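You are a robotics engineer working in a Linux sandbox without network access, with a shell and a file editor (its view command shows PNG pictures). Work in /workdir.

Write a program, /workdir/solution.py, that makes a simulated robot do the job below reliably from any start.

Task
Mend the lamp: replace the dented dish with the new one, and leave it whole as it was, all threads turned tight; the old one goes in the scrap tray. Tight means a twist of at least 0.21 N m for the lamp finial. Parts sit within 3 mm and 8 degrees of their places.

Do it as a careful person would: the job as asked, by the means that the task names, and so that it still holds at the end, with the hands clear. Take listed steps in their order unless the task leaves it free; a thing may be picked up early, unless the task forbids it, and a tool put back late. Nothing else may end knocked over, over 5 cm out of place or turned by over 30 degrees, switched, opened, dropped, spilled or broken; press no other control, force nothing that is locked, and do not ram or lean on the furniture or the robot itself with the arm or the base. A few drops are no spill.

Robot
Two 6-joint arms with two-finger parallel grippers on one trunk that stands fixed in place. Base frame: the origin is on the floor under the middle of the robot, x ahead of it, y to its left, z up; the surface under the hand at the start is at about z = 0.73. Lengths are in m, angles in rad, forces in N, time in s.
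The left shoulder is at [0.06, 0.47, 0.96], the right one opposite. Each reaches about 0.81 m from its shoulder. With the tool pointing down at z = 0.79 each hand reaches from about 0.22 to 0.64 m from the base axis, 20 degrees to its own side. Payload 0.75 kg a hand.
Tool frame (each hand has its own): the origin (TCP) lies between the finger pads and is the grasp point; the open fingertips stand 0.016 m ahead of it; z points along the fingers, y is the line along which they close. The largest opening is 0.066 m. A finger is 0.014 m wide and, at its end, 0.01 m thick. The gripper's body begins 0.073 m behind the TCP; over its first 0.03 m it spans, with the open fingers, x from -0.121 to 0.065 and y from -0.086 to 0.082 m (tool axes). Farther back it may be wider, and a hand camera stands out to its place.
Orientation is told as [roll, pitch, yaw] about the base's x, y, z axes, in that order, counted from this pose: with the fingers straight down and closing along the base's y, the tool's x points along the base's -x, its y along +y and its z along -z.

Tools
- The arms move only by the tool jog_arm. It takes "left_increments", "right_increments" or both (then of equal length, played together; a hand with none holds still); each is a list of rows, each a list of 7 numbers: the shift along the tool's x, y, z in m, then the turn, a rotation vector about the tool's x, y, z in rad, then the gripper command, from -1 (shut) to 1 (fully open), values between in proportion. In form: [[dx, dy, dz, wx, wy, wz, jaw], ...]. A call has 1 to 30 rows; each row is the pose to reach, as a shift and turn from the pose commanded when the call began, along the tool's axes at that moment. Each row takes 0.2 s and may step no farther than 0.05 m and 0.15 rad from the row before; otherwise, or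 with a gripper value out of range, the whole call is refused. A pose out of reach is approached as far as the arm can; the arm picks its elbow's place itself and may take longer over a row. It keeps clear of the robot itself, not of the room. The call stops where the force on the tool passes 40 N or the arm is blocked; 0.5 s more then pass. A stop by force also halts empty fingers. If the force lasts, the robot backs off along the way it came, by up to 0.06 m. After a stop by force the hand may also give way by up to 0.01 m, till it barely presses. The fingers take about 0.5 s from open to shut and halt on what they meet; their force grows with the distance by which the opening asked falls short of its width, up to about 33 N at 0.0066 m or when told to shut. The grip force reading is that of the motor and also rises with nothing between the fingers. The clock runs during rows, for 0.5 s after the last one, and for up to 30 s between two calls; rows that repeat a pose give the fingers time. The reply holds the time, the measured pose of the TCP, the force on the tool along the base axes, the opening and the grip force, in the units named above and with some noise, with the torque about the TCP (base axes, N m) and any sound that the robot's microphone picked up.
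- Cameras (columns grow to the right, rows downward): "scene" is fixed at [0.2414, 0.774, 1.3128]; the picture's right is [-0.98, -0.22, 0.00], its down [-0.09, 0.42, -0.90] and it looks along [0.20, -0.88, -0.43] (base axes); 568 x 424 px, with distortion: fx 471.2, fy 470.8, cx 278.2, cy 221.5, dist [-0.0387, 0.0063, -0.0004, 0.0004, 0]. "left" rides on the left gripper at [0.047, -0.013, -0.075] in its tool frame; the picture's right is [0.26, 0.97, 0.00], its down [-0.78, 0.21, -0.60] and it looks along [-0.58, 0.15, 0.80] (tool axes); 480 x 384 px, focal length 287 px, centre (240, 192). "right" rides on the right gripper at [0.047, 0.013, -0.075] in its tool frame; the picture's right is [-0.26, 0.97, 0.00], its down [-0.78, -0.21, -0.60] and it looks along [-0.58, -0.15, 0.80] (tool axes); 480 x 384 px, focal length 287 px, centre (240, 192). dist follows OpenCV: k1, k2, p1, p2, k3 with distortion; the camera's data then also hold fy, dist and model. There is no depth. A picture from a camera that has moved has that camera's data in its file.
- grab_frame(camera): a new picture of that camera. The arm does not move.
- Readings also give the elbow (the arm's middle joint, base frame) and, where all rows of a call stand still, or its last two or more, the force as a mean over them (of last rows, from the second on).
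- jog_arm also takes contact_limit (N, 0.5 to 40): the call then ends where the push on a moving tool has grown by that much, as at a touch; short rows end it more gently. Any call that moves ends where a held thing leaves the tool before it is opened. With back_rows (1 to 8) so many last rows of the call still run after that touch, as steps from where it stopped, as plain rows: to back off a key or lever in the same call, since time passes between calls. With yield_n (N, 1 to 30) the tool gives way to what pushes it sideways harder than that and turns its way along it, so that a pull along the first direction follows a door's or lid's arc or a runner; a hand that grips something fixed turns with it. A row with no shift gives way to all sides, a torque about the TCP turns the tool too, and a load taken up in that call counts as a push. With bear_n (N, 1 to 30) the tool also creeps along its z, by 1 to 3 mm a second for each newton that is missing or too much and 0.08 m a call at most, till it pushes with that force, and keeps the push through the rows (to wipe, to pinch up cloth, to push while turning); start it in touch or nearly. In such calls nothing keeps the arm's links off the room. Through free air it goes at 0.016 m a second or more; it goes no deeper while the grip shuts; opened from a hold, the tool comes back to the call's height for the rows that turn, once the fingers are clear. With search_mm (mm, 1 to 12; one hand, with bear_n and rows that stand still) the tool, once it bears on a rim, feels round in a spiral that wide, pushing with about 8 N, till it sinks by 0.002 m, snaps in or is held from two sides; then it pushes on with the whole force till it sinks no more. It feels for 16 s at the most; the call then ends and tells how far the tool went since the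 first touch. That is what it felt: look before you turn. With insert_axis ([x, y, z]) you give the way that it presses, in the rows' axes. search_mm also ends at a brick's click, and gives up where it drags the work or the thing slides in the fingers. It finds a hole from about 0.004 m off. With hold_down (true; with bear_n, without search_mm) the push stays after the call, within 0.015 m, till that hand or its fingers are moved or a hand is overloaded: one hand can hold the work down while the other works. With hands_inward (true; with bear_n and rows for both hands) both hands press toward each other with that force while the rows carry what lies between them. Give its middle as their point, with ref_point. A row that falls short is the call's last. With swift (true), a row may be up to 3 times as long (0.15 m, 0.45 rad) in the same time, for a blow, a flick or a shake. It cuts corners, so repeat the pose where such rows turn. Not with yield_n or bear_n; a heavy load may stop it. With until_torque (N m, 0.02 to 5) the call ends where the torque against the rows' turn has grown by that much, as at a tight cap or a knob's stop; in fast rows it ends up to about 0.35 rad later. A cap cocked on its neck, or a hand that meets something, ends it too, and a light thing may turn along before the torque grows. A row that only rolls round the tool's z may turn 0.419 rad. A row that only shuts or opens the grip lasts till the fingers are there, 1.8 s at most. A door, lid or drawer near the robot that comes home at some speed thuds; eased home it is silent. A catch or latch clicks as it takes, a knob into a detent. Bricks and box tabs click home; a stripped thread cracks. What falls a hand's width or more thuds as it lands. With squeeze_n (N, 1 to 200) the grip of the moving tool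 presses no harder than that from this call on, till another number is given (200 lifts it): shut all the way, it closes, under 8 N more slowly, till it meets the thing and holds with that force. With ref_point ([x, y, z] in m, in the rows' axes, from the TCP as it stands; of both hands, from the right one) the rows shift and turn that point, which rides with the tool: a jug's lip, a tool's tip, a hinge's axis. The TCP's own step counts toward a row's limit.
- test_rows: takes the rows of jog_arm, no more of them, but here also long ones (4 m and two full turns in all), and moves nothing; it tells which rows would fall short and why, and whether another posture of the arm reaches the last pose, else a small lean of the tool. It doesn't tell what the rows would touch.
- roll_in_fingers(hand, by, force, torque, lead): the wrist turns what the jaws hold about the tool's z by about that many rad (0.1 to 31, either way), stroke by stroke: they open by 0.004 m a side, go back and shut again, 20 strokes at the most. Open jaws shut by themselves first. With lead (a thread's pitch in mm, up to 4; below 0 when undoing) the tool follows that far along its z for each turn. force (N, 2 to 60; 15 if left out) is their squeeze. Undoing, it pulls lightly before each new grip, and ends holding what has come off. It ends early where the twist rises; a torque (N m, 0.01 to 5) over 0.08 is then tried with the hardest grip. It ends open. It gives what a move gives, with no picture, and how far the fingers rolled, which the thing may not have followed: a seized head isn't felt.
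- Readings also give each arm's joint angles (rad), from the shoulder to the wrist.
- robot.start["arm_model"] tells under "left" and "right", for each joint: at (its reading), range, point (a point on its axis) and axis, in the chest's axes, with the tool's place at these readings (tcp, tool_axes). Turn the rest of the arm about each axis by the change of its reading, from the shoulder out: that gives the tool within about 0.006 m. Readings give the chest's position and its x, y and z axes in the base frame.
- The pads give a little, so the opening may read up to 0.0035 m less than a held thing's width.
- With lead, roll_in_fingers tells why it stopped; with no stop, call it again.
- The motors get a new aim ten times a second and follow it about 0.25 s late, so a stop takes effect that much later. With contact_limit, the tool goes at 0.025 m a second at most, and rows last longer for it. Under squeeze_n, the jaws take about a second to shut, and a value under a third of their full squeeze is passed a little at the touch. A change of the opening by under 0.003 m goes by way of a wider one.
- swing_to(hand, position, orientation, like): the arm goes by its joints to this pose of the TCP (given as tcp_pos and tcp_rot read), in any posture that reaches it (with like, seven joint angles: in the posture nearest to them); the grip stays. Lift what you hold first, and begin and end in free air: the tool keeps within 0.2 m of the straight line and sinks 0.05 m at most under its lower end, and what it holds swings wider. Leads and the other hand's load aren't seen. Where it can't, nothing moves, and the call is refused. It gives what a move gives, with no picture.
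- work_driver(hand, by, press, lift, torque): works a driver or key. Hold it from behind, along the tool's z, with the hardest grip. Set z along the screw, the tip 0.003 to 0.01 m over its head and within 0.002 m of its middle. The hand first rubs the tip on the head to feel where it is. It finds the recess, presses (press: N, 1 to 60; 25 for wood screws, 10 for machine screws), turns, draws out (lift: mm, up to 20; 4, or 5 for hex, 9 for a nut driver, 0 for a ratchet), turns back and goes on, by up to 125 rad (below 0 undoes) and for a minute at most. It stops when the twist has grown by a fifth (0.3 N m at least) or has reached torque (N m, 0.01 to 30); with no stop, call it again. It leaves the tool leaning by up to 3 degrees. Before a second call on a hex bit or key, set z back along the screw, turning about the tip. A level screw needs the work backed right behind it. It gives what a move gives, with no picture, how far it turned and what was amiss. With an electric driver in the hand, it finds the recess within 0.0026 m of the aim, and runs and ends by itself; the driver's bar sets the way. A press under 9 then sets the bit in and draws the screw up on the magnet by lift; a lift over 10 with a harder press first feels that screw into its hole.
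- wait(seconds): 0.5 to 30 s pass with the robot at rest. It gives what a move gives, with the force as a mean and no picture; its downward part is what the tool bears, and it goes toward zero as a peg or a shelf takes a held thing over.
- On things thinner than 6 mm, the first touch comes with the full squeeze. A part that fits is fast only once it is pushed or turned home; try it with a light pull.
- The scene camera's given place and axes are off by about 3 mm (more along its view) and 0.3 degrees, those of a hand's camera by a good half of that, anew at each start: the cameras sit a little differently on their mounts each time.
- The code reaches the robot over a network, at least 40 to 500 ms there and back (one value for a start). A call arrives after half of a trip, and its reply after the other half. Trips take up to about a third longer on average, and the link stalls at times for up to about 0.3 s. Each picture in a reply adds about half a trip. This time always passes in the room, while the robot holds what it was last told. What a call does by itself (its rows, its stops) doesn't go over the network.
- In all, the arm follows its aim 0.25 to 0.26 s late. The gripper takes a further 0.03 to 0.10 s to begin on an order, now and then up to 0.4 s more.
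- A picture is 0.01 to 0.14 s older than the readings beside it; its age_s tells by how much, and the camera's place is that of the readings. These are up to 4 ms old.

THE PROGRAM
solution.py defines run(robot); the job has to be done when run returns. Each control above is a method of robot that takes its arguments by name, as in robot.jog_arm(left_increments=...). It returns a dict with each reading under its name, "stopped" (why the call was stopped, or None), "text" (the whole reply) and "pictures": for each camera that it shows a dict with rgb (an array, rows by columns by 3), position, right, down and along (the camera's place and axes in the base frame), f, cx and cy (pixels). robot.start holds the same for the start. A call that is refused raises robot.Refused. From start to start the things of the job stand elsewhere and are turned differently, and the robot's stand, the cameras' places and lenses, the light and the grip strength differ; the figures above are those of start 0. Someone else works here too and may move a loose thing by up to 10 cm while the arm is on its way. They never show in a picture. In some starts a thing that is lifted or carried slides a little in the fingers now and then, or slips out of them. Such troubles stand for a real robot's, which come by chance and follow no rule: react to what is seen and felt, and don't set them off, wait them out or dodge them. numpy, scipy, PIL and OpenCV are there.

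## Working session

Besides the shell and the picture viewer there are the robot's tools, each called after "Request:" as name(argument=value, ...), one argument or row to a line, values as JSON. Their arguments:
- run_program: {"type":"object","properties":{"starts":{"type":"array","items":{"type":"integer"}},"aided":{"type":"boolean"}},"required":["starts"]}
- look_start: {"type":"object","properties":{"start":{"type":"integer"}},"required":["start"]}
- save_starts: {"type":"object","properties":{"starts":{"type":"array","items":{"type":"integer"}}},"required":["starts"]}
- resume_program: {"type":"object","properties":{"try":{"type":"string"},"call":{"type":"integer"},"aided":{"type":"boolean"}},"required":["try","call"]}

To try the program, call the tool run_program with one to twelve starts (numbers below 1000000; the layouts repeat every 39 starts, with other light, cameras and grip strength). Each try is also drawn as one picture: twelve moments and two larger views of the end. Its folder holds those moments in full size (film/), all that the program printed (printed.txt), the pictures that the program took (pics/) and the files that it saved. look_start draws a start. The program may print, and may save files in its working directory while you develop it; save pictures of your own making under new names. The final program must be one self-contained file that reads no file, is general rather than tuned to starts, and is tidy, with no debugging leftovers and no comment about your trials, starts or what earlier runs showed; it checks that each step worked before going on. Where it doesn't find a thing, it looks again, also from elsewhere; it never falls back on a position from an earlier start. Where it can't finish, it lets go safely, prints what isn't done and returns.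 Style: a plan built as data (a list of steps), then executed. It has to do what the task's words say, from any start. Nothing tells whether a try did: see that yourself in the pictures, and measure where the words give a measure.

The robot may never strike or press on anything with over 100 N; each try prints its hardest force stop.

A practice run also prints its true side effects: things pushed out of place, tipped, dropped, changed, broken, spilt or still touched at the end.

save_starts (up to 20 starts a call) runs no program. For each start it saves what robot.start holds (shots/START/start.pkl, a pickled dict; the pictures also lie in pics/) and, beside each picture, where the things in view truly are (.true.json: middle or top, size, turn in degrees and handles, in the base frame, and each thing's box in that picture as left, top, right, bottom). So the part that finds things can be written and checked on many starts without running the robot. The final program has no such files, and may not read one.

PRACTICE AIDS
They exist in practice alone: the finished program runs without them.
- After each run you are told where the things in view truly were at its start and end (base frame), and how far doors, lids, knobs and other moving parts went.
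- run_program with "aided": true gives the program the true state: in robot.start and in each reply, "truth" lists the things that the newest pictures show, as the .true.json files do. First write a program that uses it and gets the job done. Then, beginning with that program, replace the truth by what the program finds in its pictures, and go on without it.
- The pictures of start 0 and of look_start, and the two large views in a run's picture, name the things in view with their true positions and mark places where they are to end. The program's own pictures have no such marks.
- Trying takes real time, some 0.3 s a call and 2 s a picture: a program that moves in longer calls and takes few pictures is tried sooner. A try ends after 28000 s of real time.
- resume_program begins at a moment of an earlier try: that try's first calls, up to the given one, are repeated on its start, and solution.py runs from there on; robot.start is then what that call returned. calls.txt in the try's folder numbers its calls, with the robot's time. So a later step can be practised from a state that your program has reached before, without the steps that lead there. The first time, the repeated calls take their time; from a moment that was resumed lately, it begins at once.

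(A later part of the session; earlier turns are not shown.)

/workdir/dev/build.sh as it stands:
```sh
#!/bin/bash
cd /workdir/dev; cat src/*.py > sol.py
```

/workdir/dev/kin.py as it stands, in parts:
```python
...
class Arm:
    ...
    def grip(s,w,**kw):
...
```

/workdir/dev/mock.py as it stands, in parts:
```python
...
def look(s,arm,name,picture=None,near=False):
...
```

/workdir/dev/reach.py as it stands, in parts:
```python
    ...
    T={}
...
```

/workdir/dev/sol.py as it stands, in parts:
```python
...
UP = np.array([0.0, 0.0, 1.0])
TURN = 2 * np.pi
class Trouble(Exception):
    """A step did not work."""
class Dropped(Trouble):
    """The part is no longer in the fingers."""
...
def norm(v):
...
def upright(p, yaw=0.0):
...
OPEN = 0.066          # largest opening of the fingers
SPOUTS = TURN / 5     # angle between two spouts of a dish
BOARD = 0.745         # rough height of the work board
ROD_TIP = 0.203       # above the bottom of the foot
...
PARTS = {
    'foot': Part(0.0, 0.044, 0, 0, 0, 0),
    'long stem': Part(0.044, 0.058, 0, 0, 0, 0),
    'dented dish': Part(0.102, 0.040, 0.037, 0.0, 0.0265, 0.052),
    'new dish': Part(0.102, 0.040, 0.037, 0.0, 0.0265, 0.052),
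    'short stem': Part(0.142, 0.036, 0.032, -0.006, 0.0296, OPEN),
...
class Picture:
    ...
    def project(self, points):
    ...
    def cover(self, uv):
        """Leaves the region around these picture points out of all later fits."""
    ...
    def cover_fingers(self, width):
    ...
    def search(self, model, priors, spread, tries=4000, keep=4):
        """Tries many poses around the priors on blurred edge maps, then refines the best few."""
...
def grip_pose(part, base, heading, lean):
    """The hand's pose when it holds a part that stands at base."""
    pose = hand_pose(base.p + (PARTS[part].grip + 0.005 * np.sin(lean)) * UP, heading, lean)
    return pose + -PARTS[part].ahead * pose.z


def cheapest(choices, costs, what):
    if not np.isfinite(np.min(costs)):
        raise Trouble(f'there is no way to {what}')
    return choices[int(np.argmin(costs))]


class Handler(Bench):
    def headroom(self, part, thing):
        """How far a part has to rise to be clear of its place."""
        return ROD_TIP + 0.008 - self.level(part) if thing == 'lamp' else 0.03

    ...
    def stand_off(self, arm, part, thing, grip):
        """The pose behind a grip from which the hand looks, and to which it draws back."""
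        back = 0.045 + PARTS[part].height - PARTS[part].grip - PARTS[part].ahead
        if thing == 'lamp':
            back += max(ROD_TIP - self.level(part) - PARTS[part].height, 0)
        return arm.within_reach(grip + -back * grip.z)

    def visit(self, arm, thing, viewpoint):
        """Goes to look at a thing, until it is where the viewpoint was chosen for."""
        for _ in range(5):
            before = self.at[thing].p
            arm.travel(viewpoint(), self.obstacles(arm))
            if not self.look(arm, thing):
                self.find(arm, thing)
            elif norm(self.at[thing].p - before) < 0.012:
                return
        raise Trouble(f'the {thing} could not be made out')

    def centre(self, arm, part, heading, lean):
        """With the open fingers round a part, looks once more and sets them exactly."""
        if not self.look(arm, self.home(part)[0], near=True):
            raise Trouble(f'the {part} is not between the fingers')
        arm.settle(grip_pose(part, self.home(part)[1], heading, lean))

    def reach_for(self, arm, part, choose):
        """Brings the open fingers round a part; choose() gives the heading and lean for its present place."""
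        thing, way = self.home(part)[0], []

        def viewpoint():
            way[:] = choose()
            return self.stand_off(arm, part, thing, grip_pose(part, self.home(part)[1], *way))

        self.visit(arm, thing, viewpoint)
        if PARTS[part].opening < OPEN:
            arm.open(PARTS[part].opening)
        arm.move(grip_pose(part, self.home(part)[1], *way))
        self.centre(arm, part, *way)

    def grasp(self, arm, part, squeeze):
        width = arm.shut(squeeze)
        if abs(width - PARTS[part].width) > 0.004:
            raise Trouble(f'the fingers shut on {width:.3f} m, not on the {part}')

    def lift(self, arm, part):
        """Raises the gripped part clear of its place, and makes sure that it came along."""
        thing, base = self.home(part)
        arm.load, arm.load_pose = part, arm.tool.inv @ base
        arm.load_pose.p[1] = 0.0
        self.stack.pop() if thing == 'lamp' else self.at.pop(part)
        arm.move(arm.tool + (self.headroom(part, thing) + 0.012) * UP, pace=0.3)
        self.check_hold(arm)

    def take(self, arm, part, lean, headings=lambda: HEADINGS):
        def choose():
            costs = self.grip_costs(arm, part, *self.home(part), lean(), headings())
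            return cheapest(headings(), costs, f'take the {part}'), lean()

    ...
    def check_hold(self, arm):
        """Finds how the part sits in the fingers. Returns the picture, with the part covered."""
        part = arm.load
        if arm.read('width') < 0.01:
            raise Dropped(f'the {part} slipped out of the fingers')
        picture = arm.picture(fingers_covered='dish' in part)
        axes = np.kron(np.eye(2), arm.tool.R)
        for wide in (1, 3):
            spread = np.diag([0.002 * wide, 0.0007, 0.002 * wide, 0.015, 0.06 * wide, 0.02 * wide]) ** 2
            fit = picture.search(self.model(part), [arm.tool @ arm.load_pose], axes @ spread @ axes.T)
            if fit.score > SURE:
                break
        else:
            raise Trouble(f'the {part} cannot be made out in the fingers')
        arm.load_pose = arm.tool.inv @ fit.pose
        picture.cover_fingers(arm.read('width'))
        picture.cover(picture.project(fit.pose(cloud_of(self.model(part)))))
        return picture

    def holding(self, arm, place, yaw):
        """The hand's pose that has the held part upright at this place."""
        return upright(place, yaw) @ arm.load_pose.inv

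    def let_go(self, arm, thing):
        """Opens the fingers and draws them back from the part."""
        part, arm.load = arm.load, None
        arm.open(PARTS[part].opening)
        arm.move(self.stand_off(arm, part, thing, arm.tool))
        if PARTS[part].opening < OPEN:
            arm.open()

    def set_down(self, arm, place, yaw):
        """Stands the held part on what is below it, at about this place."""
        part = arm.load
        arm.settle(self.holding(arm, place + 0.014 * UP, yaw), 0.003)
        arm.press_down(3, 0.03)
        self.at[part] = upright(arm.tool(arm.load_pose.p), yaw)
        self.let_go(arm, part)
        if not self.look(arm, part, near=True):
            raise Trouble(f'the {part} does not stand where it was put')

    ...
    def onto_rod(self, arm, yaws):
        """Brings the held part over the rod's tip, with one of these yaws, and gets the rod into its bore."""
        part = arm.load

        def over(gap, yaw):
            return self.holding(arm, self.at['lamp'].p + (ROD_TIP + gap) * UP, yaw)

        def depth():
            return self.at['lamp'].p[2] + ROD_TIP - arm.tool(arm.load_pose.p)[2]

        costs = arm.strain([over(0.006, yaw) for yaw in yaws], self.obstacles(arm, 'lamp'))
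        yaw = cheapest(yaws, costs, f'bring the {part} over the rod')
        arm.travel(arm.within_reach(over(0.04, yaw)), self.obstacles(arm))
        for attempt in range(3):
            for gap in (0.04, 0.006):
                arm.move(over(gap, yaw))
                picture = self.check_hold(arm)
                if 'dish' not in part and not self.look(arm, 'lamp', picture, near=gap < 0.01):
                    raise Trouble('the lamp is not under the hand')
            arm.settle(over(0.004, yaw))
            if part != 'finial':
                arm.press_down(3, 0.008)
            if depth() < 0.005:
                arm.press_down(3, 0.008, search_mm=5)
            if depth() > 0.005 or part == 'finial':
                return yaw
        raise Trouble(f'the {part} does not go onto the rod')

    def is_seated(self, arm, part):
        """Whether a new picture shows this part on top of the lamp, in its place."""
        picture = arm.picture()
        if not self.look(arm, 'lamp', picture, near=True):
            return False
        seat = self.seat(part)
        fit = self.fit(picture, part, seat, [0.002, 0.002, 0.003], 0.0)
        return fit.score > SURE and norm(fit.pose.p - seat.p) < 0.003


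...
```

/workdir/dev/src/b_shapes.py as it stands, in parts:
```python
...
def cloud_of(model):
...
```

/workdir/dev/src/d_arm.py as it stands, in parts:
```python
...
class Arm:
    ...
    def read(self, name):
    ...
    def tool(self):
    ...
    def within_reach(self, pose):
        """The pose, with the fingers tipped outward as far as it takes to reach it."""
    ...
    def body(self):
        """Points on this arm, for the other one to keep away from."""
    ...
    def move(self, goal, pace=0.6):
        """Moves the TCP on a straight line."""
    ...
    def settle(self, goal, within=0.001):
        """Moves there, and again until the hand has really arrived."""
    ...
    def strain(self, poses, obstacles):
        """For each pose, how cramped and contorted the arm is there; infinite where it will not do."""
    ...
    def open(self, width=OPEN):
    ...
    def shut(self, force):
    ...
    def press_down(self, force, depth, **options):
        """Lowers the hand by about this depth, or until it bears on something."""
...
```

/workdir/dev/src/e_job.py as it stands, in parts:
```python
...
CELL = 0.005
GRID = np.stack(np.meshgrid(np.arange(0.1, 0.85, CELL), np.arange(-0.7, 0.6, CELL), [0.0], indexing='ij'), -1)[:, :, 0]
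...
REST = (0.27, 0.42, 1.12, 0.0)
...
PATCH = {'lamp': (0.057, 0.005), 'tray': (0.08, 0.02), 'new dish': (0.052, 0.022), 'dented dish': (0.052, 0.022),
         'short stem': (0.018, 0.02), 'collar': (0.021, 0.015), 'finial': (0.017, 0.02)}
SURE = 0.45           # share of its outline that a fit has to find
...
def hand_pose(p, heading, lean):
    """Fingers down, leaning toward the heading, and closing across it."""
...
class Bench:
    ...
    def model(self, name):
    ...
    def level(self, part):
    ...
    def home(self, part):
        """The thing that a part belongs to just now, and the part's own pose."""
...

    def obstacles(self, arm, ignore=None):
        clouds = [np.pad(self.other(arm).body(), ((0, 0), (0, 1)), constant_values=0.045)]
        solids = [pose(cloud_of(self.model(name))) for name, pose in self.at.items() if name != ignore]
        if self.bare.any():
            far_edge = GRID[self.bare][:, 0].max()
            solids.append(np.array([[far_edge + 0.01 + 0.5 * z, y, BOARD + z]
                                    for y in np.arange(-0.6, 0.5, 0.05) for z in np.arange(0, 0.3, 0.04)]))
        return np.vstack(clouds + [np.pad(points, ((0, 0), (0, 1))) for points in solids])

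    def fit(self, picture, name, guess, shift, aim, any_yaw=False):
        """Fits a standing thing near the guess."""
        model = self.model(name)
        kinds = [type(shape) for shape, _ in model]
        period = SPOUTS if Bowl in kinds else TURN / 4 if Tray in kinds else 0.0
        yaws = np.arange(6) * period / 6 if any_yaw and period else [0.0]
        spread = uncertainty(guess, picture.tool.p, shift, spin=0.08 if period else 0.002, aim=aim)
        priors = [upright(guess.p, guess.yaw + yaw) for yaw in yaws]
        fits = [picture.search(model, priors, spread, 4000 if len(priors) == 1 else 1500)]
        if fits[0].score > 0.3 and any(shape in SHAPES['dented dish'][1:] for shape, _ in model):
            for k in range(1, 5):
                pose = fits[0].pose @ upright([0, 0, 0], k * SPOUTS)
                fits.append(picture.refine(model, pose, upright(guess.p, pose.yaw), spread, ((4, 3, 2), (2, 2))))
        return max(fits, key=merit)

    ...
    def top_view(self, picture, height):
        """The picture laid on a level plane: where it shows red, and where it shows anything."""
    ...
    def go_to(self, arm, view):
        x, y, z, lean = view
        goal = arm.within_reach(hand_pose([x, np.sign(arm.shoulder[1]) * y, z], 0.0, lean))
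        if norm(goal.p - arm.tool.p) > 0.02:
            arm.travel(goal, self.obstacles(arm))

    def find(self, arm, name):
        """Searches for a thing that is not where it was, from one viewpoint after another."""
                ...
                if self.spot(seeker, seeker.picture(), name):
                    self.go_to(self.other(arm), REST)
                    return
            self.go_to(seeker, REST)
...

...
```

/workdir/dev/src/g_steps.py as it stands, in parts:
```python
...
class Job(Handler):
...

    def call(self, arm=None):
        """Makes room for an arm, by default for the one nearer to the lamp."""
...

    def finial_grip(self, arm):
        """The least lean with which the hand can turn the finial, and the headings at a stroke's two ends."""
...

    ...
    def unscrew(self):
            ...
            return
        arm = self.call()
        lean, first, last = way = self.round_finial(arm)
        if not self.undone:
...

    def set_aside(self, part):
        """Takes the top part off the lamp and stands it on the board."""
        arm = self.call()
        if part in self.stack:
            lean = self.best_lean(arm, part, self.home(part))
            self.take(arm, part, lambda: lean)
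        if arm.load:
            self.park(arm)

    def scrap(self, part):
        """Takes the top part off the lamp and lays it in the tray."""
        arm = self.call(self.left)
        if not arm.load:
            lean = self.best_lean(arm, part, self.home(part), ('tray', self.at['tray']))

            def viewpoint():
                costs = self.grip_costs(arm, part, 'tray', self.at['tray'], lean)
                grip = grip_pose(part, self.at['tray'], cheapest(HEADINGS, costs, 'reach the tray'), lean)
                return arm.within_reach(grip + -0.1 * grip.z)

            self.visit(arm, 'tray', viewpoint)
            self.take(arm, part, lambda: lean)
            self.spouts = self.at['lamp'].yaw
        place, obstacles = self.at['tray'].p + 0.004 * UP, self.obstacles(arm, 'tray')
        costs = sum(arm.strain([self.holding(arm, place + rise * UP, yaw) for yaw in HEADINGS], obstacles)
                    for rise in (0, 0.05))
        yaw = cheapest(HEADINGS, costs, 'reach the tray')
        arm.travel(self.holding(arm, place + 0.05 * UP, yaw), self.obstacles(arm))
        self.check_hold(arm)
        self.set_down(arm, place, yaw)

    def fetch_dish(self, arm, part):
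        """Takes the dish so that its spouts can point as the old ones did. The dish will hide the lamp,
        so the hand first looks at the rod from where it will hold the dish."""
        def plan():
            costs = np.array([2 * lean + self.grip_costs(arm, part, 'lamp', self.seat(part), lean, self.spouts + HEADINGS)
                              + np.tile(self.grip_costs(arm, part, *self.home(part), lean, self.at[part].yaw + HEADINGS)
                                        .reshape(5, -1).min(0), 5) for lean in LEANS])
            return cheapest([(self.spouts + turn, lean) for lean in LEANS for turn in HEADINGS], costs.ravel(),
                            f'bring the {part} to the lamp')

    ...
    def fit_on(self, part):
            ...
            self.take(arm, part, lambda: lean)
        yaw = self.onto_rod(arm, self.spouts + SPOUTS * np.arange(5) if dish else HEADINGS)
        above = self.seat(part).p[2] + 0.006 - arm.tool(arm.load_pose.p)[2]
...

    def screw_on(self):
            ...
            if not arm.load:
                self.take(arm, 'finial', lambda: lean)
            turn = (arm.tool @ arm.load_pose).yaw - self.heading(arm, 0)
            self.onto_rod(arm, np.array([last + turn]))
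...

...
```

View /workdir/dev/s.png

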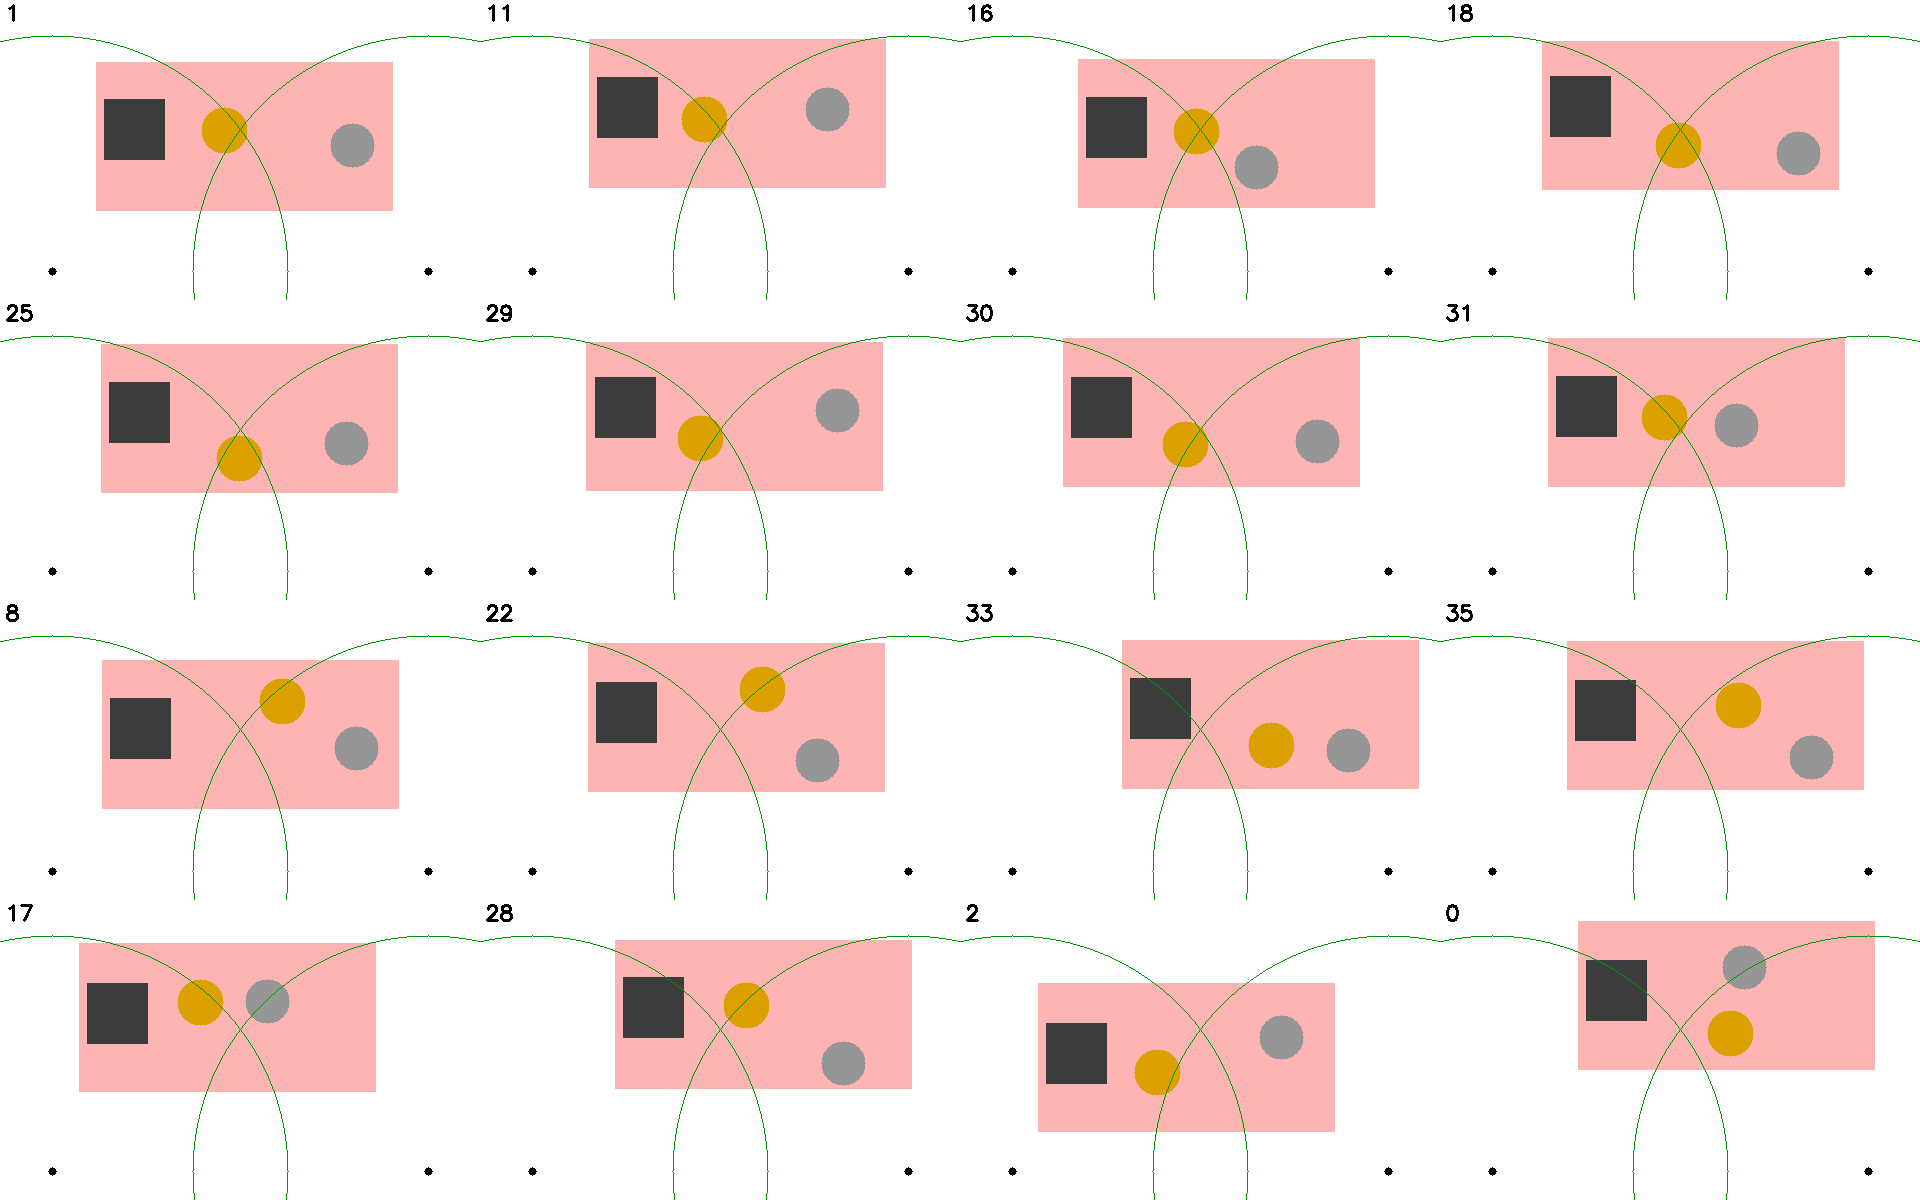

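```bash
cd /workdir; python - <<'E'
p='dev/src/e_job.py';s=open(p).read()
a=s.index('    def obstacles(self');b=s.index('    def fit(self')
s=s[:a]+'''    def solids(self, ignore=None):
        """Rows of point and radius on all that stands on the board, and on the card behind it."""
        clouds = [np.zeros((0, 3))] + [pose(cloud_of(self.model(name))) for name, pose in self.at.items() if name != ignore]
        if self.bare.any():
            far_edge = GRID[self.bare][:, 0].max()
            clouds.append([[far_edge + 0.01 + 0.5 * z, y, BOARD + z]
                           for y in np.arange(-0.6, 0.5, 0.05) for z in np.arange(0, 0.3, 0.04)])
        return np.pad(np.vstack(clouds), ((0, 0), (0, 1)))

    def travel(self, arm, goal):
        other = np.pad(self.other(arm).body(), ((0, 0), (0, 1)), constant_values=0.045)
        arm.travel(goal, np.r_[self.solids(), other])

'''+s[b:]
s=s.replace("arm.travel(goal, self.obstacles(arm))","self.travel(arm, goal)")
s=s.replace('''    def find(self, arm, name):''','''    def call(self, arm):
        """Makes room for this arm."""
        self.go_to(self.other(arm), REST)
        return arm

    def nearest(self, place):
        """The arm nearer to a place; the right one in doubt, as it has more room for parts."""
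        left, right = (norm(place - arm.shoulder) for arm in self.arms)
        return self.left if left < right - 0.025 else self.right

    def find(self, arm, name):''')
s=s.replace("                    self.go_to(self.other(arm), REST)\n","                    self.call(arm)\n")
open(p,'w').write(s)
E
cat > dev/src/f_handle.py <<'E'
# ---------------------------------------------------------------- taking and placing a part

HEADINGS = np.arange(30) * TURN / 30
LEANS = np.arange(0, 0.75, 0.1)
LIGHT, CARRY, FIRM = 10, 20, 60     # squeeze, N


def grip_pose(part, base, heading, lean):
    """The hand's pose when it holds a part that stands at base."""
    pose = hand_pose(base.p + (PARTS[part].grip + 0.005 * np.sin(lean)) * UP, heading, lean)
    return pose + -PARTS[part].ahead * pose.z


def cheapest(choices, costs, what):
    if not np.isfinite(np.min(costs, initial=np.inf)):
        raise Trouble(f'there is no way to {what}')
    return choices[int(np.argmin(costs))]


class Handler(Bench):
    """An end of a part's way is given as (thing that it lies on or in, the part's pose there)."""

    def headroom(self, part, thing):
        """How far a part has to rise to be clear of its place."""
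        return ROD_TIP + 0.008 - self.level(part) if thing == 'lamp' else 0.03

    def stand_off(self, arm, part, thing, grip):
        """The pose behind a grip from which the hand looks, and to which it draws back."""
        height = PARTS[part].height
        top = max(height, ROD_TIP - self.level(part)) if thing == 'lamp' else height + 0.04 * (thing == 'tray')
        return arm.within_reach(grip + (PARTS[part].grip + PARTS[part].ahead - top - 0.045) * grip.z)

    def grip_costs(self, arm, part, end, lean, headings=HEADINGS):
        thing, base = end
        solids, grips = self.solids(thing), [grip_pose(part, base, heading, lean) for heading in headings]
        costs = arm.strain(grips, solids) + arm.strain([grip + self.headroom(part, thing) * UP for grip in grips], solids)
        for k in np.flatnonzero(np.isfinite(costs)):
            costs[k] += 0.3 * arm.strain([self.stand_off(arm, part, thing, grips[k])], solids)[0]
        return costs

    def best_way(self, part, ends, arms, leans=LEANS):
        """A part keeps its lean in the fingers, so the arm and lean have to suit all ends of its way."""
        ways = [(arm, lean) for arm in arms for lean in leans]
        costs = [2 * lean + sum(self.grip_costs(arm, part, end, lean).min() for end in ends) for arm, lean in ways]
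        return cheapest(ways, costs, f'carry the {part}')

    def carrier(self, part, end, arms, leans=LEANS):
        """The arm that takes the part to this end. If none can, the part is first put within reach."""
        try:
            arm = self.best_way(part, [self.home(part), end], arms, leans)[0]
        except Trouble:
            arm = self.best_way(part, [end], arms, leans)[0]
            giver = self.call(self.best_way(part, [self.home(part)], self.arms)[0])
            self.take(giver, part)
            self.park(giver, arm)
        return self.call(arm)

    def visit(self, arm, thing, viewpoint):
        """Goes to look at a thing, until it is where the viewpoint was chosen for."""
        for _ in range(5):
            before = self.at[thing].p
            self.travel(arm, viewpoint())
            if not self.look(arm, thing):
                self.find(arm, thing)
            elif norm(self.at[thing].p - before) < 0.012:
                return
        raise Trouble(f'the {thing} could not be made out')

    def centre(self, arm, part, heading, lean):
        """With the open fingers round a part, looks once more and sets them exactly."""
        if not self.look(arm, self.home(part)[0], near=True):
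            raise Trouble(f'the {part} is not between the fingers')
        arm.settle(grip_pose(part, self.home(part)[1], heading, lean))

    def reach_for(self, arm, part, choose):
        """Brings the open fingers round a part; choose() gives the heading and lean for its present place."""
        thing, way = self.home(part)[0], []

        def viewpoint():
            way[:] = choose()
            return self.stand_off(arm, part, thing, grip_pose(part, self.home(part)[1], *way))

        self.visit(arm, thing, viewpoint)
        if PARTS[part].opening < OPEN:
            arm.open(PARTS[part].opening)
        arm.move(grip_pose(part, self.home(part)[1], *way))
        self.centre(arm, part, *way)

    def grasp(self, arm, part, squeeze):
        width = arm.shut(squeeze)
        if abs(width - PARTS[part].width) > 0.004:
            raise Trouble(f'the fingers shut on {width:.3f} m, not on the {part}')

    def lift(self, arm, part):
        """Raises the gripped part clear of its place, and makes sure that it came along."""
        thing, base = self.home(part)
        arm.load, arm.load_pose = part, arm.tool.inv @ base
        arm.load_pose.p[1] = 0.0
        self.stack.pop() if thing == 'lamp' else self.at.pop(part)
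        arm.move(arm.tool + (self.headroom(part, thing) + 0.012) * UP, pace=0.3)
        self.check_hold(arm)

    def take(self, arm, part, ends=(), leans=LEANS, turn=None):
        """Picks a part up with a lean that suits these ends too; a dish at this turn from a spout."""
        def choose():
            lean = self.best_way(part, [self.home(part), *ends], [arm], leans)[1]
            headings = HEADINGS if turn is None else self.at[part].yaw + turn + SPOUTS * np.arange(5)
            return cheapest(headings, self.grip_costs(arm, part, self.home(part), lean, headings), f'take the {part}'), lean

        self.reach_for(arm, part, choose)
        self.grasp(arm, part, CARRY)
        self.lift(arm, part)

    def check_hold(self, arm):
        """Finds how the part sits in the fingers. Returns the picture, with the part covered."""
        part = arm.load
        if arm.read('width') < 0.01:
            raise Dropped(f'the {part} slipped out of the fingers')
        picture = arm.picture(fingers_covered='dish' in part)
        axes = np.kron(np.eye(2), arm.tool.R)
        for wide in (1, 3):
            spread = np.diag([0.002 * wide, 0.0007, 0.002 * wide, 0.015, 0.06 * wide, 0.02 * wide]) ** 2
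            fit = picture.search(self.model(part), [arm.tool @ arm.load_pose], axes @ spread @ axes.T)
            if fit.score > SURE:
                break
        else:
            raise Trouble(f'the {part} cannot be made out in the fingers')
        arm.load_pose = arm.tool.inv @ fit.pose
        picture.cover_fingers(arm.read('width'))
        picture.cover(picture.project(fit.pose(cloud_of(self.model(part)))))
        return picture

    def holding(self, arm, place, yaw):
        """The hand's pose that has the held part upright at this place."""
        return upright(place, yaw) @ arm.load_pose.inv

    def put_costs(self, arm, place, yaws, ignore=None):
        solids = self.solids(ignore)
        return sum(arm.strain([self.holding(arm, place + rise * UP, yaw) for yaw in yaws], solids) for rise in (0, 0.08))

    def let_go(self, arm, thing):
        """Opens the fingers and draws them back from the part."""
        part, arm.load = arm.load, None
        arm.open(PARTS[part].opening)
        arm.move(self.stand_off(arm, part, thing, arm.tool))
        if PARTS[part].opening < OPEN:
            arm.open()

    def set_down(self, arm, place, yaw):
        """Stands the held part on what is below it, at about this place."""
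        part = arm.load
        arm.settle(self.holding(arm, place + 0.014 * UP, yaw), 0.003)
        arm.press_down(3, 0.03)
        self.at[part] = upright(arm.tool(arm.load_pose.p), yaw)
        self.let_go(arm, part)
        if not self.look(arm, part, near=True):
            raise Trouble(f'the {part} does not stand where it was put')

    def room(self, part):
        """For each cell of the board, how much of it would stay free round the part."""
        return cv2.distanceTransform(np.uint8(self.bare), cv2.DIST_L2, 5) * CELL - PATCH[part][0]

    def free_places(self, part, arms):
        """Places on the board for a part, within reach of these arms, the best first."""
        def short_of(space, least, ample):
            return np.where(space < least, np.inf, 25 * np.maximum(ample - space, 0))

        costs = short_of(self.room(part), 0.015, 0.05) + 2 * norm((GRID - self.at['lamp'].p)[..., :2])
        for name, pose in self.at.items():
            away = np.linalg.norm((GRID - pose.p)[..., :2], 6 if name == 'tray' else 2, -1) - PATCH[name][0] - PATCH[part][0]
            costs += short_of(away, 0.025, 0.06 if name == 'tray' else 0.1 if name == 'lamp' else 0.08)
        for arm in arms:
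            costs += short_of(0.68 - norm((GRID - arm.shoulder)[..., :2]), 0, 0.12)
        for _ in range(25):
            cost, place = costs.min(), GRID.reshape(-1, 3)[costs.argmin()]
            if np.isfinite(cost):
                costs[norm(GRID - place) < 0.03] = np.inf
                yield cost, place + self.at['lamp'].p[2] * UP

    def park(self, arm, taker):
        """Stands the held part on a free place of the board that the taker reaches too."""
        part, yaws = arm.load, HEADINGS[::2]
        for _ in range(5):
            choices, costs = [], []
            for cost, place in self.free_places(part, {arm, taker}):
                if cost < min(costs, default=np.inf):
                    choices += [(place, yaw) for yaw in yaws]
                    costs += list(cost + self.put_costs(arm, place, yaws))
            place, yaw = cheapest(choices, costs, f'put the {part} down')
            self.travel(arm, self.holding(arm, place + 0.08 * UP, yaw))
            red, seen = self.top_view(self.check_hold(arm), place[2])
            away = norm((GRID - place)[..., :2])
            seen = (seen > 0) & (away < 0.12)
            self.bare[seen] = cv2.blur(red, (2, 2))[seen] > 0.25
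            if self.room(part).flat[away.argmin()] >= 0.015:
                return self.set_down(arm, place, yaw)
        raise Trouble(f'there is no room for the {part}')

    def onto_rod(self, arm, yaws):
        """Brings the held part over the rod's tip, with one of these yaws, and gets the rod into its bore."""
        part = arm.load

        def over(gap, yaw):
            return self.holding(arm, self.at['lamp'].p + (ROD_TIP + gap) * UP, yaw)

        def depth():
            return self.at['lamp'].p[2] + ROD_TIP - arm.tool(arm.load_pose.p)[2]

        costs = arm.strain([over(0.004, yaw) for yaw in yaws], self.solids('lamp'))
        yaw = cheapest(yaws, costs, f'bring the {part} over the rod')
        self.travel(arm, arm.within_reach(over(0.04, yaw)))
        for attempt in range(3):
            for gap in (0.04, 0.008):
                if attempt or gap < 0.01:
                    arm.move(over(gap, yaw))
                picture = self.check_hold(arm)
                if 'dish' not in part and not self.look(arm, 'lamp', picture, near=gap < 0.01):
                    raise Trouble('the lamp is not under the hand')
            arm.settle(over(0.004, yaw))
            if part != 'finial':
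                arm.press_down(3, 0.008)
            if depth() < 0.005:
                arm.press_down(3, 0.008, search_mm=5)
            if depth() > 0.005 or part == 'finial':
                return yaw
        raise Trouble(f'the {part} does not go onto the rod')

    def is_seated(self, arm, part):
        """Whether a new picture shows this part on top of the lamp, in its place."""
        picture = arm.picture()
        if not self.look(arm, 'lamp', picture, near=True):
            return False
        seat = self.seat(part)
        fit = self.fit(picture, part, seat, [0.002, 0.002, 0.003], 0.0)
        return fit.score > SURE and norm(fit.pose.p - seat.p) < 0.003


E
python - <<'E'
p='/workdir/dev/src/g_steps.py';s=open(p).read()
a=s.index('    def call(self');b=s.index('    def finial_grip')
s=s[:a]+'''    def turner(self):
        return self.call(self.nearest(self.at['lamp'].p))

    def holder(self):
        return next((arm for arm in self.arms if arm.load), None)

'''+s[b:]
s=s.replace("arm = self.call()\n        lean, first","arm = self.turner()\n        lean, first")
a=s.index('    def set_aside');b=s.index('        yaw = self.onto_rod(arm, self.spouts')
s=s[:a]+'''    def set_aside(self, part):
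        """Takes the top part off the lamp and stands it on the board."""
        arm = self.turner()
        if part in self.stack:
            self.take(arm, part)
        if arm.load:
            self.park(arm, arm)

    def scrap(self, part):
        """Takes the top part off the lamp and lays it in the tray."""
        if part in self.stack:
            self.spouts = self.at['lamp'].yaw
        arm = self.holder() or self.carrier(part, ('tray', self.at['tray']), self.arms)

        def viewpoint():
            end = 'tray', self.at['tray']
            lean = self.best_way(part, [self.home(part), end], [arm])[1]
            heading = cheapest(HEADINGS, self.grip_costs(arm, part, end, lean), 'reach the tray')
            return self.stand_off(arm, part, 'tray', grip_pose(part, end[1], heading, lean))

        if not arm.load:
            self.visit(arm, 'tray', viewpoint)
            tray_turn = arm.true_turn
            self.take(arm, part, [('tray', self.at['tray'])])
            arm.true_turn = tray_turn
        place = self.at['tray'].p + 0.004 * UP
        yaw = cheapest(HEADINGS, self.put_costs(arm, place, HEADINGS, 'tray'), 'reach the tray')
        self.travel(arm, self.holding(arm, place + 0.08 * UP, yaw))
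        self.check_hold(arm)
        self.set_down(arm, place, yaw)

    def fetch_dish(self, arm, part):
        """Takes the dish so that its spouts can point as the old ones did. The dish will hide the lamp,
        so the hand first looks at the rod from where it will hold the dish."""
        way = []

        def viewpoint():
            costs = [2 * lean + self.grip_costs(arm, part, ('lamp', self.seat(part)), lean, self.spouts + HEADINGS)
                     + np.tile(self.grip_costs(arm, part, self.home(part), lean, self.at[part].yaw + HEADINGS)
                               .reshape(5, -1).min(0), 5) for lean in LEANS]
            way[:] = cheapest([(self.spouts + turn, lean) for lean in LEANS for turn in HEADINGS], np.ravel(costs),
                              f'bring the {part} to the lamp')
            return arm.within_reach(grip_pose(part, self.at['lamp'] + (ROD_TIP + 0.04) * UP, *way))

        self.visit(arm, 'lamp', viewpoint)
        arm.move(grip_pose(part, self.at['lamp'] + (ROD_TIP + 0.004) * UP, *way))
        self.look(arm, 'lamp', near=True)
        lamp_turn = arm.true_turn
        self.take(arm, part, leans=way[1:], turn=way[0] - self.spouts)
        arm.true_turn = lamp_turn

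    def fit_on(self, part):
        """Takes a part from the board and slides it down the rod."""
        dish, end = 'dish' in part, ('lamp', self.seat(part))
        arm = self.holder() or self.carrier(part, end, self.arms)
        if not arm.load:
            self.fetch_dish(arm, part) if dish else self.take(arm, part, [end])
'''+s[b:]
s=s.replace('''        arm = self.call()
        lean, first, last = way = self.finial_grip(arm)''','''        arm = self.turner()
        lean, first, last = way = self.finial_grip(arm)''')
s=s.replace('''                self.take(arm, 'finial', lambda: lean)
''','''                self.take(self.carrier('finial', ('lamp', self.seat('finial')), [arm], [lean]), 'finial', leans=[lean])
''')
open(p,'w').write(s)
E
bash dev/build.sh; export OMP_NUM_THREADS=1 OPENBLAS_NUM_THREADS=1;  (python dev/mock.py 1 11 18 29 31 22 35 28 > /tmp/m1.txt 2>&1 &  python dev/mock.py 0 16 25 30 8 33 17 > /tmp/m2.txt 2>&1; wait); sort -n /tmp/m1.txt /tmp/m2.txt
```

```text
0 ok t=430 calls=177 pics=61 cpu=23 fin:r0.00 col:r0.00 sho:r0.00 den:l0.70 new:r0.10 sho:r0.00 col:r0.00 fin:r0.00
1 ok t=891 calls=313 pics=95 cpu=29 fin:l0.12 col:l0.10 sho:l0.10 den:l0.10 new:r0.40 sho:l0.10 col:l0.10 fin:l0.12
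8 ok t=913 calls=325 pics=100 cpu=29 fin:r0.12 col:r0.10 sho:r0.10 den:r0.10 den:l0.00 new:r0.10 sho:r0.10 col:r0.10 fin:r0.12
11 ok t=879 calls=311 pics=95 cpu=29 fin:l0.12 col:l0.20 sho:l0.20 den:l0.20 new:r0.50 sho:l0.10 col:l0.20 fin:l0.12
16 ok t=866 calls=309 pics=95 cpu=27 fin:r0.28 col:r0.30 sho:r0.30 den:l0.20 new:l0.50 sho:r0.20 col:r0.20 fin:r0.28
17 ok t=877 calls=310 pics=95 cpu=26 fin:l0.12 col:l0.10 sho:l0.10 den:l0.10 new:l0.60 sho:l0.10 col:l0.10 fin:l0.12
18 ok t=878 calls=310 pics=95 cpu=26 fin:r0.12 col:r0.20 sho:r0.20 den:l0.10 new:r0.10 sho:r0.10 col:r0.20 fin:r0.12
22 FAIL scrap ['dented dish'] there is no way to put the dented dish down fin:r0.20 col:r0.20 sho:r0.20 den:r0.20
25 ok t=424 calls=176 pics=61 cpu=26 fin:r0.00 col:r0.10 sho:r0.10 den:l0.10 new:r0.10 sho:r0.10 col:r0.10 fin:r0.00
28 ok t=880 calls=310 pics=95 cpu=26 fin:r0.20 col:r0.20 sho:r0.20 den:l0.70 new:r0.20 sho:r0.20 col:r0.20 fin:r0.20
29 ok t=422 calls=174 pics=61 cpu=28 fin:l0.00 col:l0.00 sho:l0.00 den:l0.00 new:r0.40 sho:l0.00 col:l0.00 fin:l0.00
30 ok t=422 calls=174 pics=61 cpu=30 fin:l0.00 col:l0.00 sho:l0.00 den:l0.00 new:r0.30 sho:l0.00 col:l0.00 fin:l0.00
31 ok t=875 calls=309 pics=95 cpu=26 fin:l0.16 col:l0.20 sho:l0.20 den:l0.20 new:r0.50 sho:l0.20 col:l0.20 fin:l0.16
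33 ok t=421 calls=175 pics=61 cpu=24 fin:r0.00 col:r0.00 sho:r0.00 den:r0.60 new:r0.00 sho:r0.00 col:r0.00 fin:r0.00
35 FAIL scrap ['dented dish'] there is no way to put the dented dish down fin:r0.00 col:r0.00 sho:r0.00 den:r0.00
```

```bash
cd /workdir; ls; ls dev dev/src; wc -l dev/src/*.py; cat dev/build.sh; cat dev/harness.py
```

```text
dev
pics
runs
shots
solution.py
start0
dev:
__pycache__
build.sh
bundle0.py
data.py
fing.py
harness.py
kin.py
lag.py
lag2.py
lay.py
mock.py
ov.py
plot.py
pp.sh
reach.py
rect.py
rim.py
s.png
sheet.py
sheet0.png
sheet1.png
sheet2.png
sheet3.png
sol.py
src
survey.py
top.py
vis.py
vt.py

dev/src:
a_geom.py
b_shapes.py
c_vision.py
d_arm.py
e_job.py
f_handle.py
g_steps.py
   95 dev/src/a_geom.py
  162 dev/src/b_shapes.py
  146 dev/src/c_vision.py
  250 dev/src/d_arm.py
  189 dev/src/e_job.py
  237 dev/src/f_handle.py
  205 dev/src/g_steps.py
 1284 total
#!/bin/bash
cd /workdir/dev; cat src/*.py > sol.py
"""dev only: logs replies, pictures and fits"""
import sys,os,pickle,time,traceback; sys.path.insert(0,'/workdir/dev')
import numpy as np,cv2
np.set_printoptions(precision=1,suppress=True,linewidth=200)
LOG=[];T={};S={'n':0,'t':0,'pic':0}
def say(*a): print('%3d %5.0f'%(S['n'],S['t']),*a,flush=True)
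class Spy:
    def __init__(s,robot): s._r=robot;s.start=robot.start;s.Refused=robot.Refused;s.note(robot.start)
    def note(s,r):
        S['t']=r.get('time_s',S['t'])
        for t in r.get('truth',[]):
            if 'centre' in t:
                o=T.get(t['name'])
                if o and t['name'] in('lamp foot','scrap tray') and np.linalg.norm(np.subtract(o['centre'],t['centre']))>.01: say('TRUTH MOVED',t['name'],o['centre'],t['centre'])
                T[t['name']]=t
    def __getattr__(s,k):
        f=getattr(s._r,k)
        def g(**kw):
            r=f(**kw);S['n']+=1;s.note(r)
            LOG.append((S['n'],k,kw,{a:b for a,b in r.items() if a!='pictures'}))
            if k=='grab_frame': S['pic']=S['n']
            if r.get('stopped'): say('STOP',r['stopped'][:110])
            ex=[l for l in r['text'].split('\n') if not l.startswith(('left_','right_','chest','time_s','left joints','right joints','taken','stopped','truth'))]
            if ex and k!='grab_frame': say('TEXT',str(ex)[:200])
            return r
        return g
FITS=[]
def draw(P,model,pose,txt=''):
    im=P.rgb[:,:,::-1].copy();im[P.free==0]=im[P.free==0]//2+np.array([50,0,0],'u1')
    F=P.outline(model,pose,4.0)
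    if len(F):
        _,uv,_=P.lines(F,pose)
        for u in uv[np.abs(uv).max(1)<1000]: cv2.circle(im,tuple(np.round(u*8).astype(int)),4,(0,255,0),-1,cv2.LINE_AA,3)
    cv2.putText(im,txt,(3,378),0,.5,(0,255,255),1);return im
def install(sol):
    os.makedirs('fits',exist_ok=True)
    orig=sol.Picture.search
    def label(model):
        return '+'.join(next((n for n,v in sol.SHAPES.items() if any(x is sh for x in v)),'fingers')[:6] for sh,_ in model if not isinstance(sh,sol.Bowl)).replace(' ','')
    def search(P,model,priors,spread,*a,**k):
        t=time.time();fit=orig(P,model,priors,spread,*a,**k);lab=label(model)
        desc=[(next(((n,i) for n,v in sol.SHAPES.items() for i,x in enumerate(v) if x is sh),None),lv) for sh,lv in model]
        FITS.append(dict(pic=S['pic'],model=desc,tool=(P.tool.p,P.tool.R),camera=(P.camera.p,P.camera.R),priors=[(p.p,p.R) for p in priors],spread=spread,fit=(fit.pose.p,fit.pose.R,fit.score,fit.count),free=cv2.imencode('.png',P.free)[1],truth=dict(T)))
        if fit.score>.3: cv2.imwrite('fits/%03d_%03d_%s.jpg'%(S['pic'],len(FITS),lab),draw(P,model,fit.pose,'%d %s %.2f %d'%(S['pic'],lab,fit.score,fit.count)))
        if fit.score>.4 or len(priors)==1: say('  fit',lab,'%.2f'%fit.score,fit.count,'d',(fit.pose.p-priors[0].p)*1000,np.degrees(sol.rotvec(fit.pose.R@priors[0].R.T)),'%.1fs'%(time.time()-t))
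        return fit
    sol.Picture.search=search
    acc=sol.Job.accept
    N={'lamp':('lamp foot',.1015),'tray':('scrap tray',.012),'new dish':('dish',.02),'dented dish':('dented dish',.02),'short stem':('short stem',.018),'collar':('lotus collar',.009),'finial':('lamp finial',.026)}
    def accept(job,arm,picture,name,fit):
        acc(job,arm,picture,name,fit);t=T.get(N[name][0])
        say(' seen',arm.side[0],name,(job.at[name].p*1000).round(1),'err',(job.at[name].p+[0,0,N[name][1]]-t['centre'])*1000 if t else None,'E',np.degrees(sol.rotvec(arm.true_turn)))
    sol.Job.accept=accept
def finish(job=None):
    pickle.dump((LOG,FITS),open('log.pkl','wb'))
    if job is not None: cv2.imwrite('bare.png',job.bare[::-1,::-1].astype('u1')*255)
```

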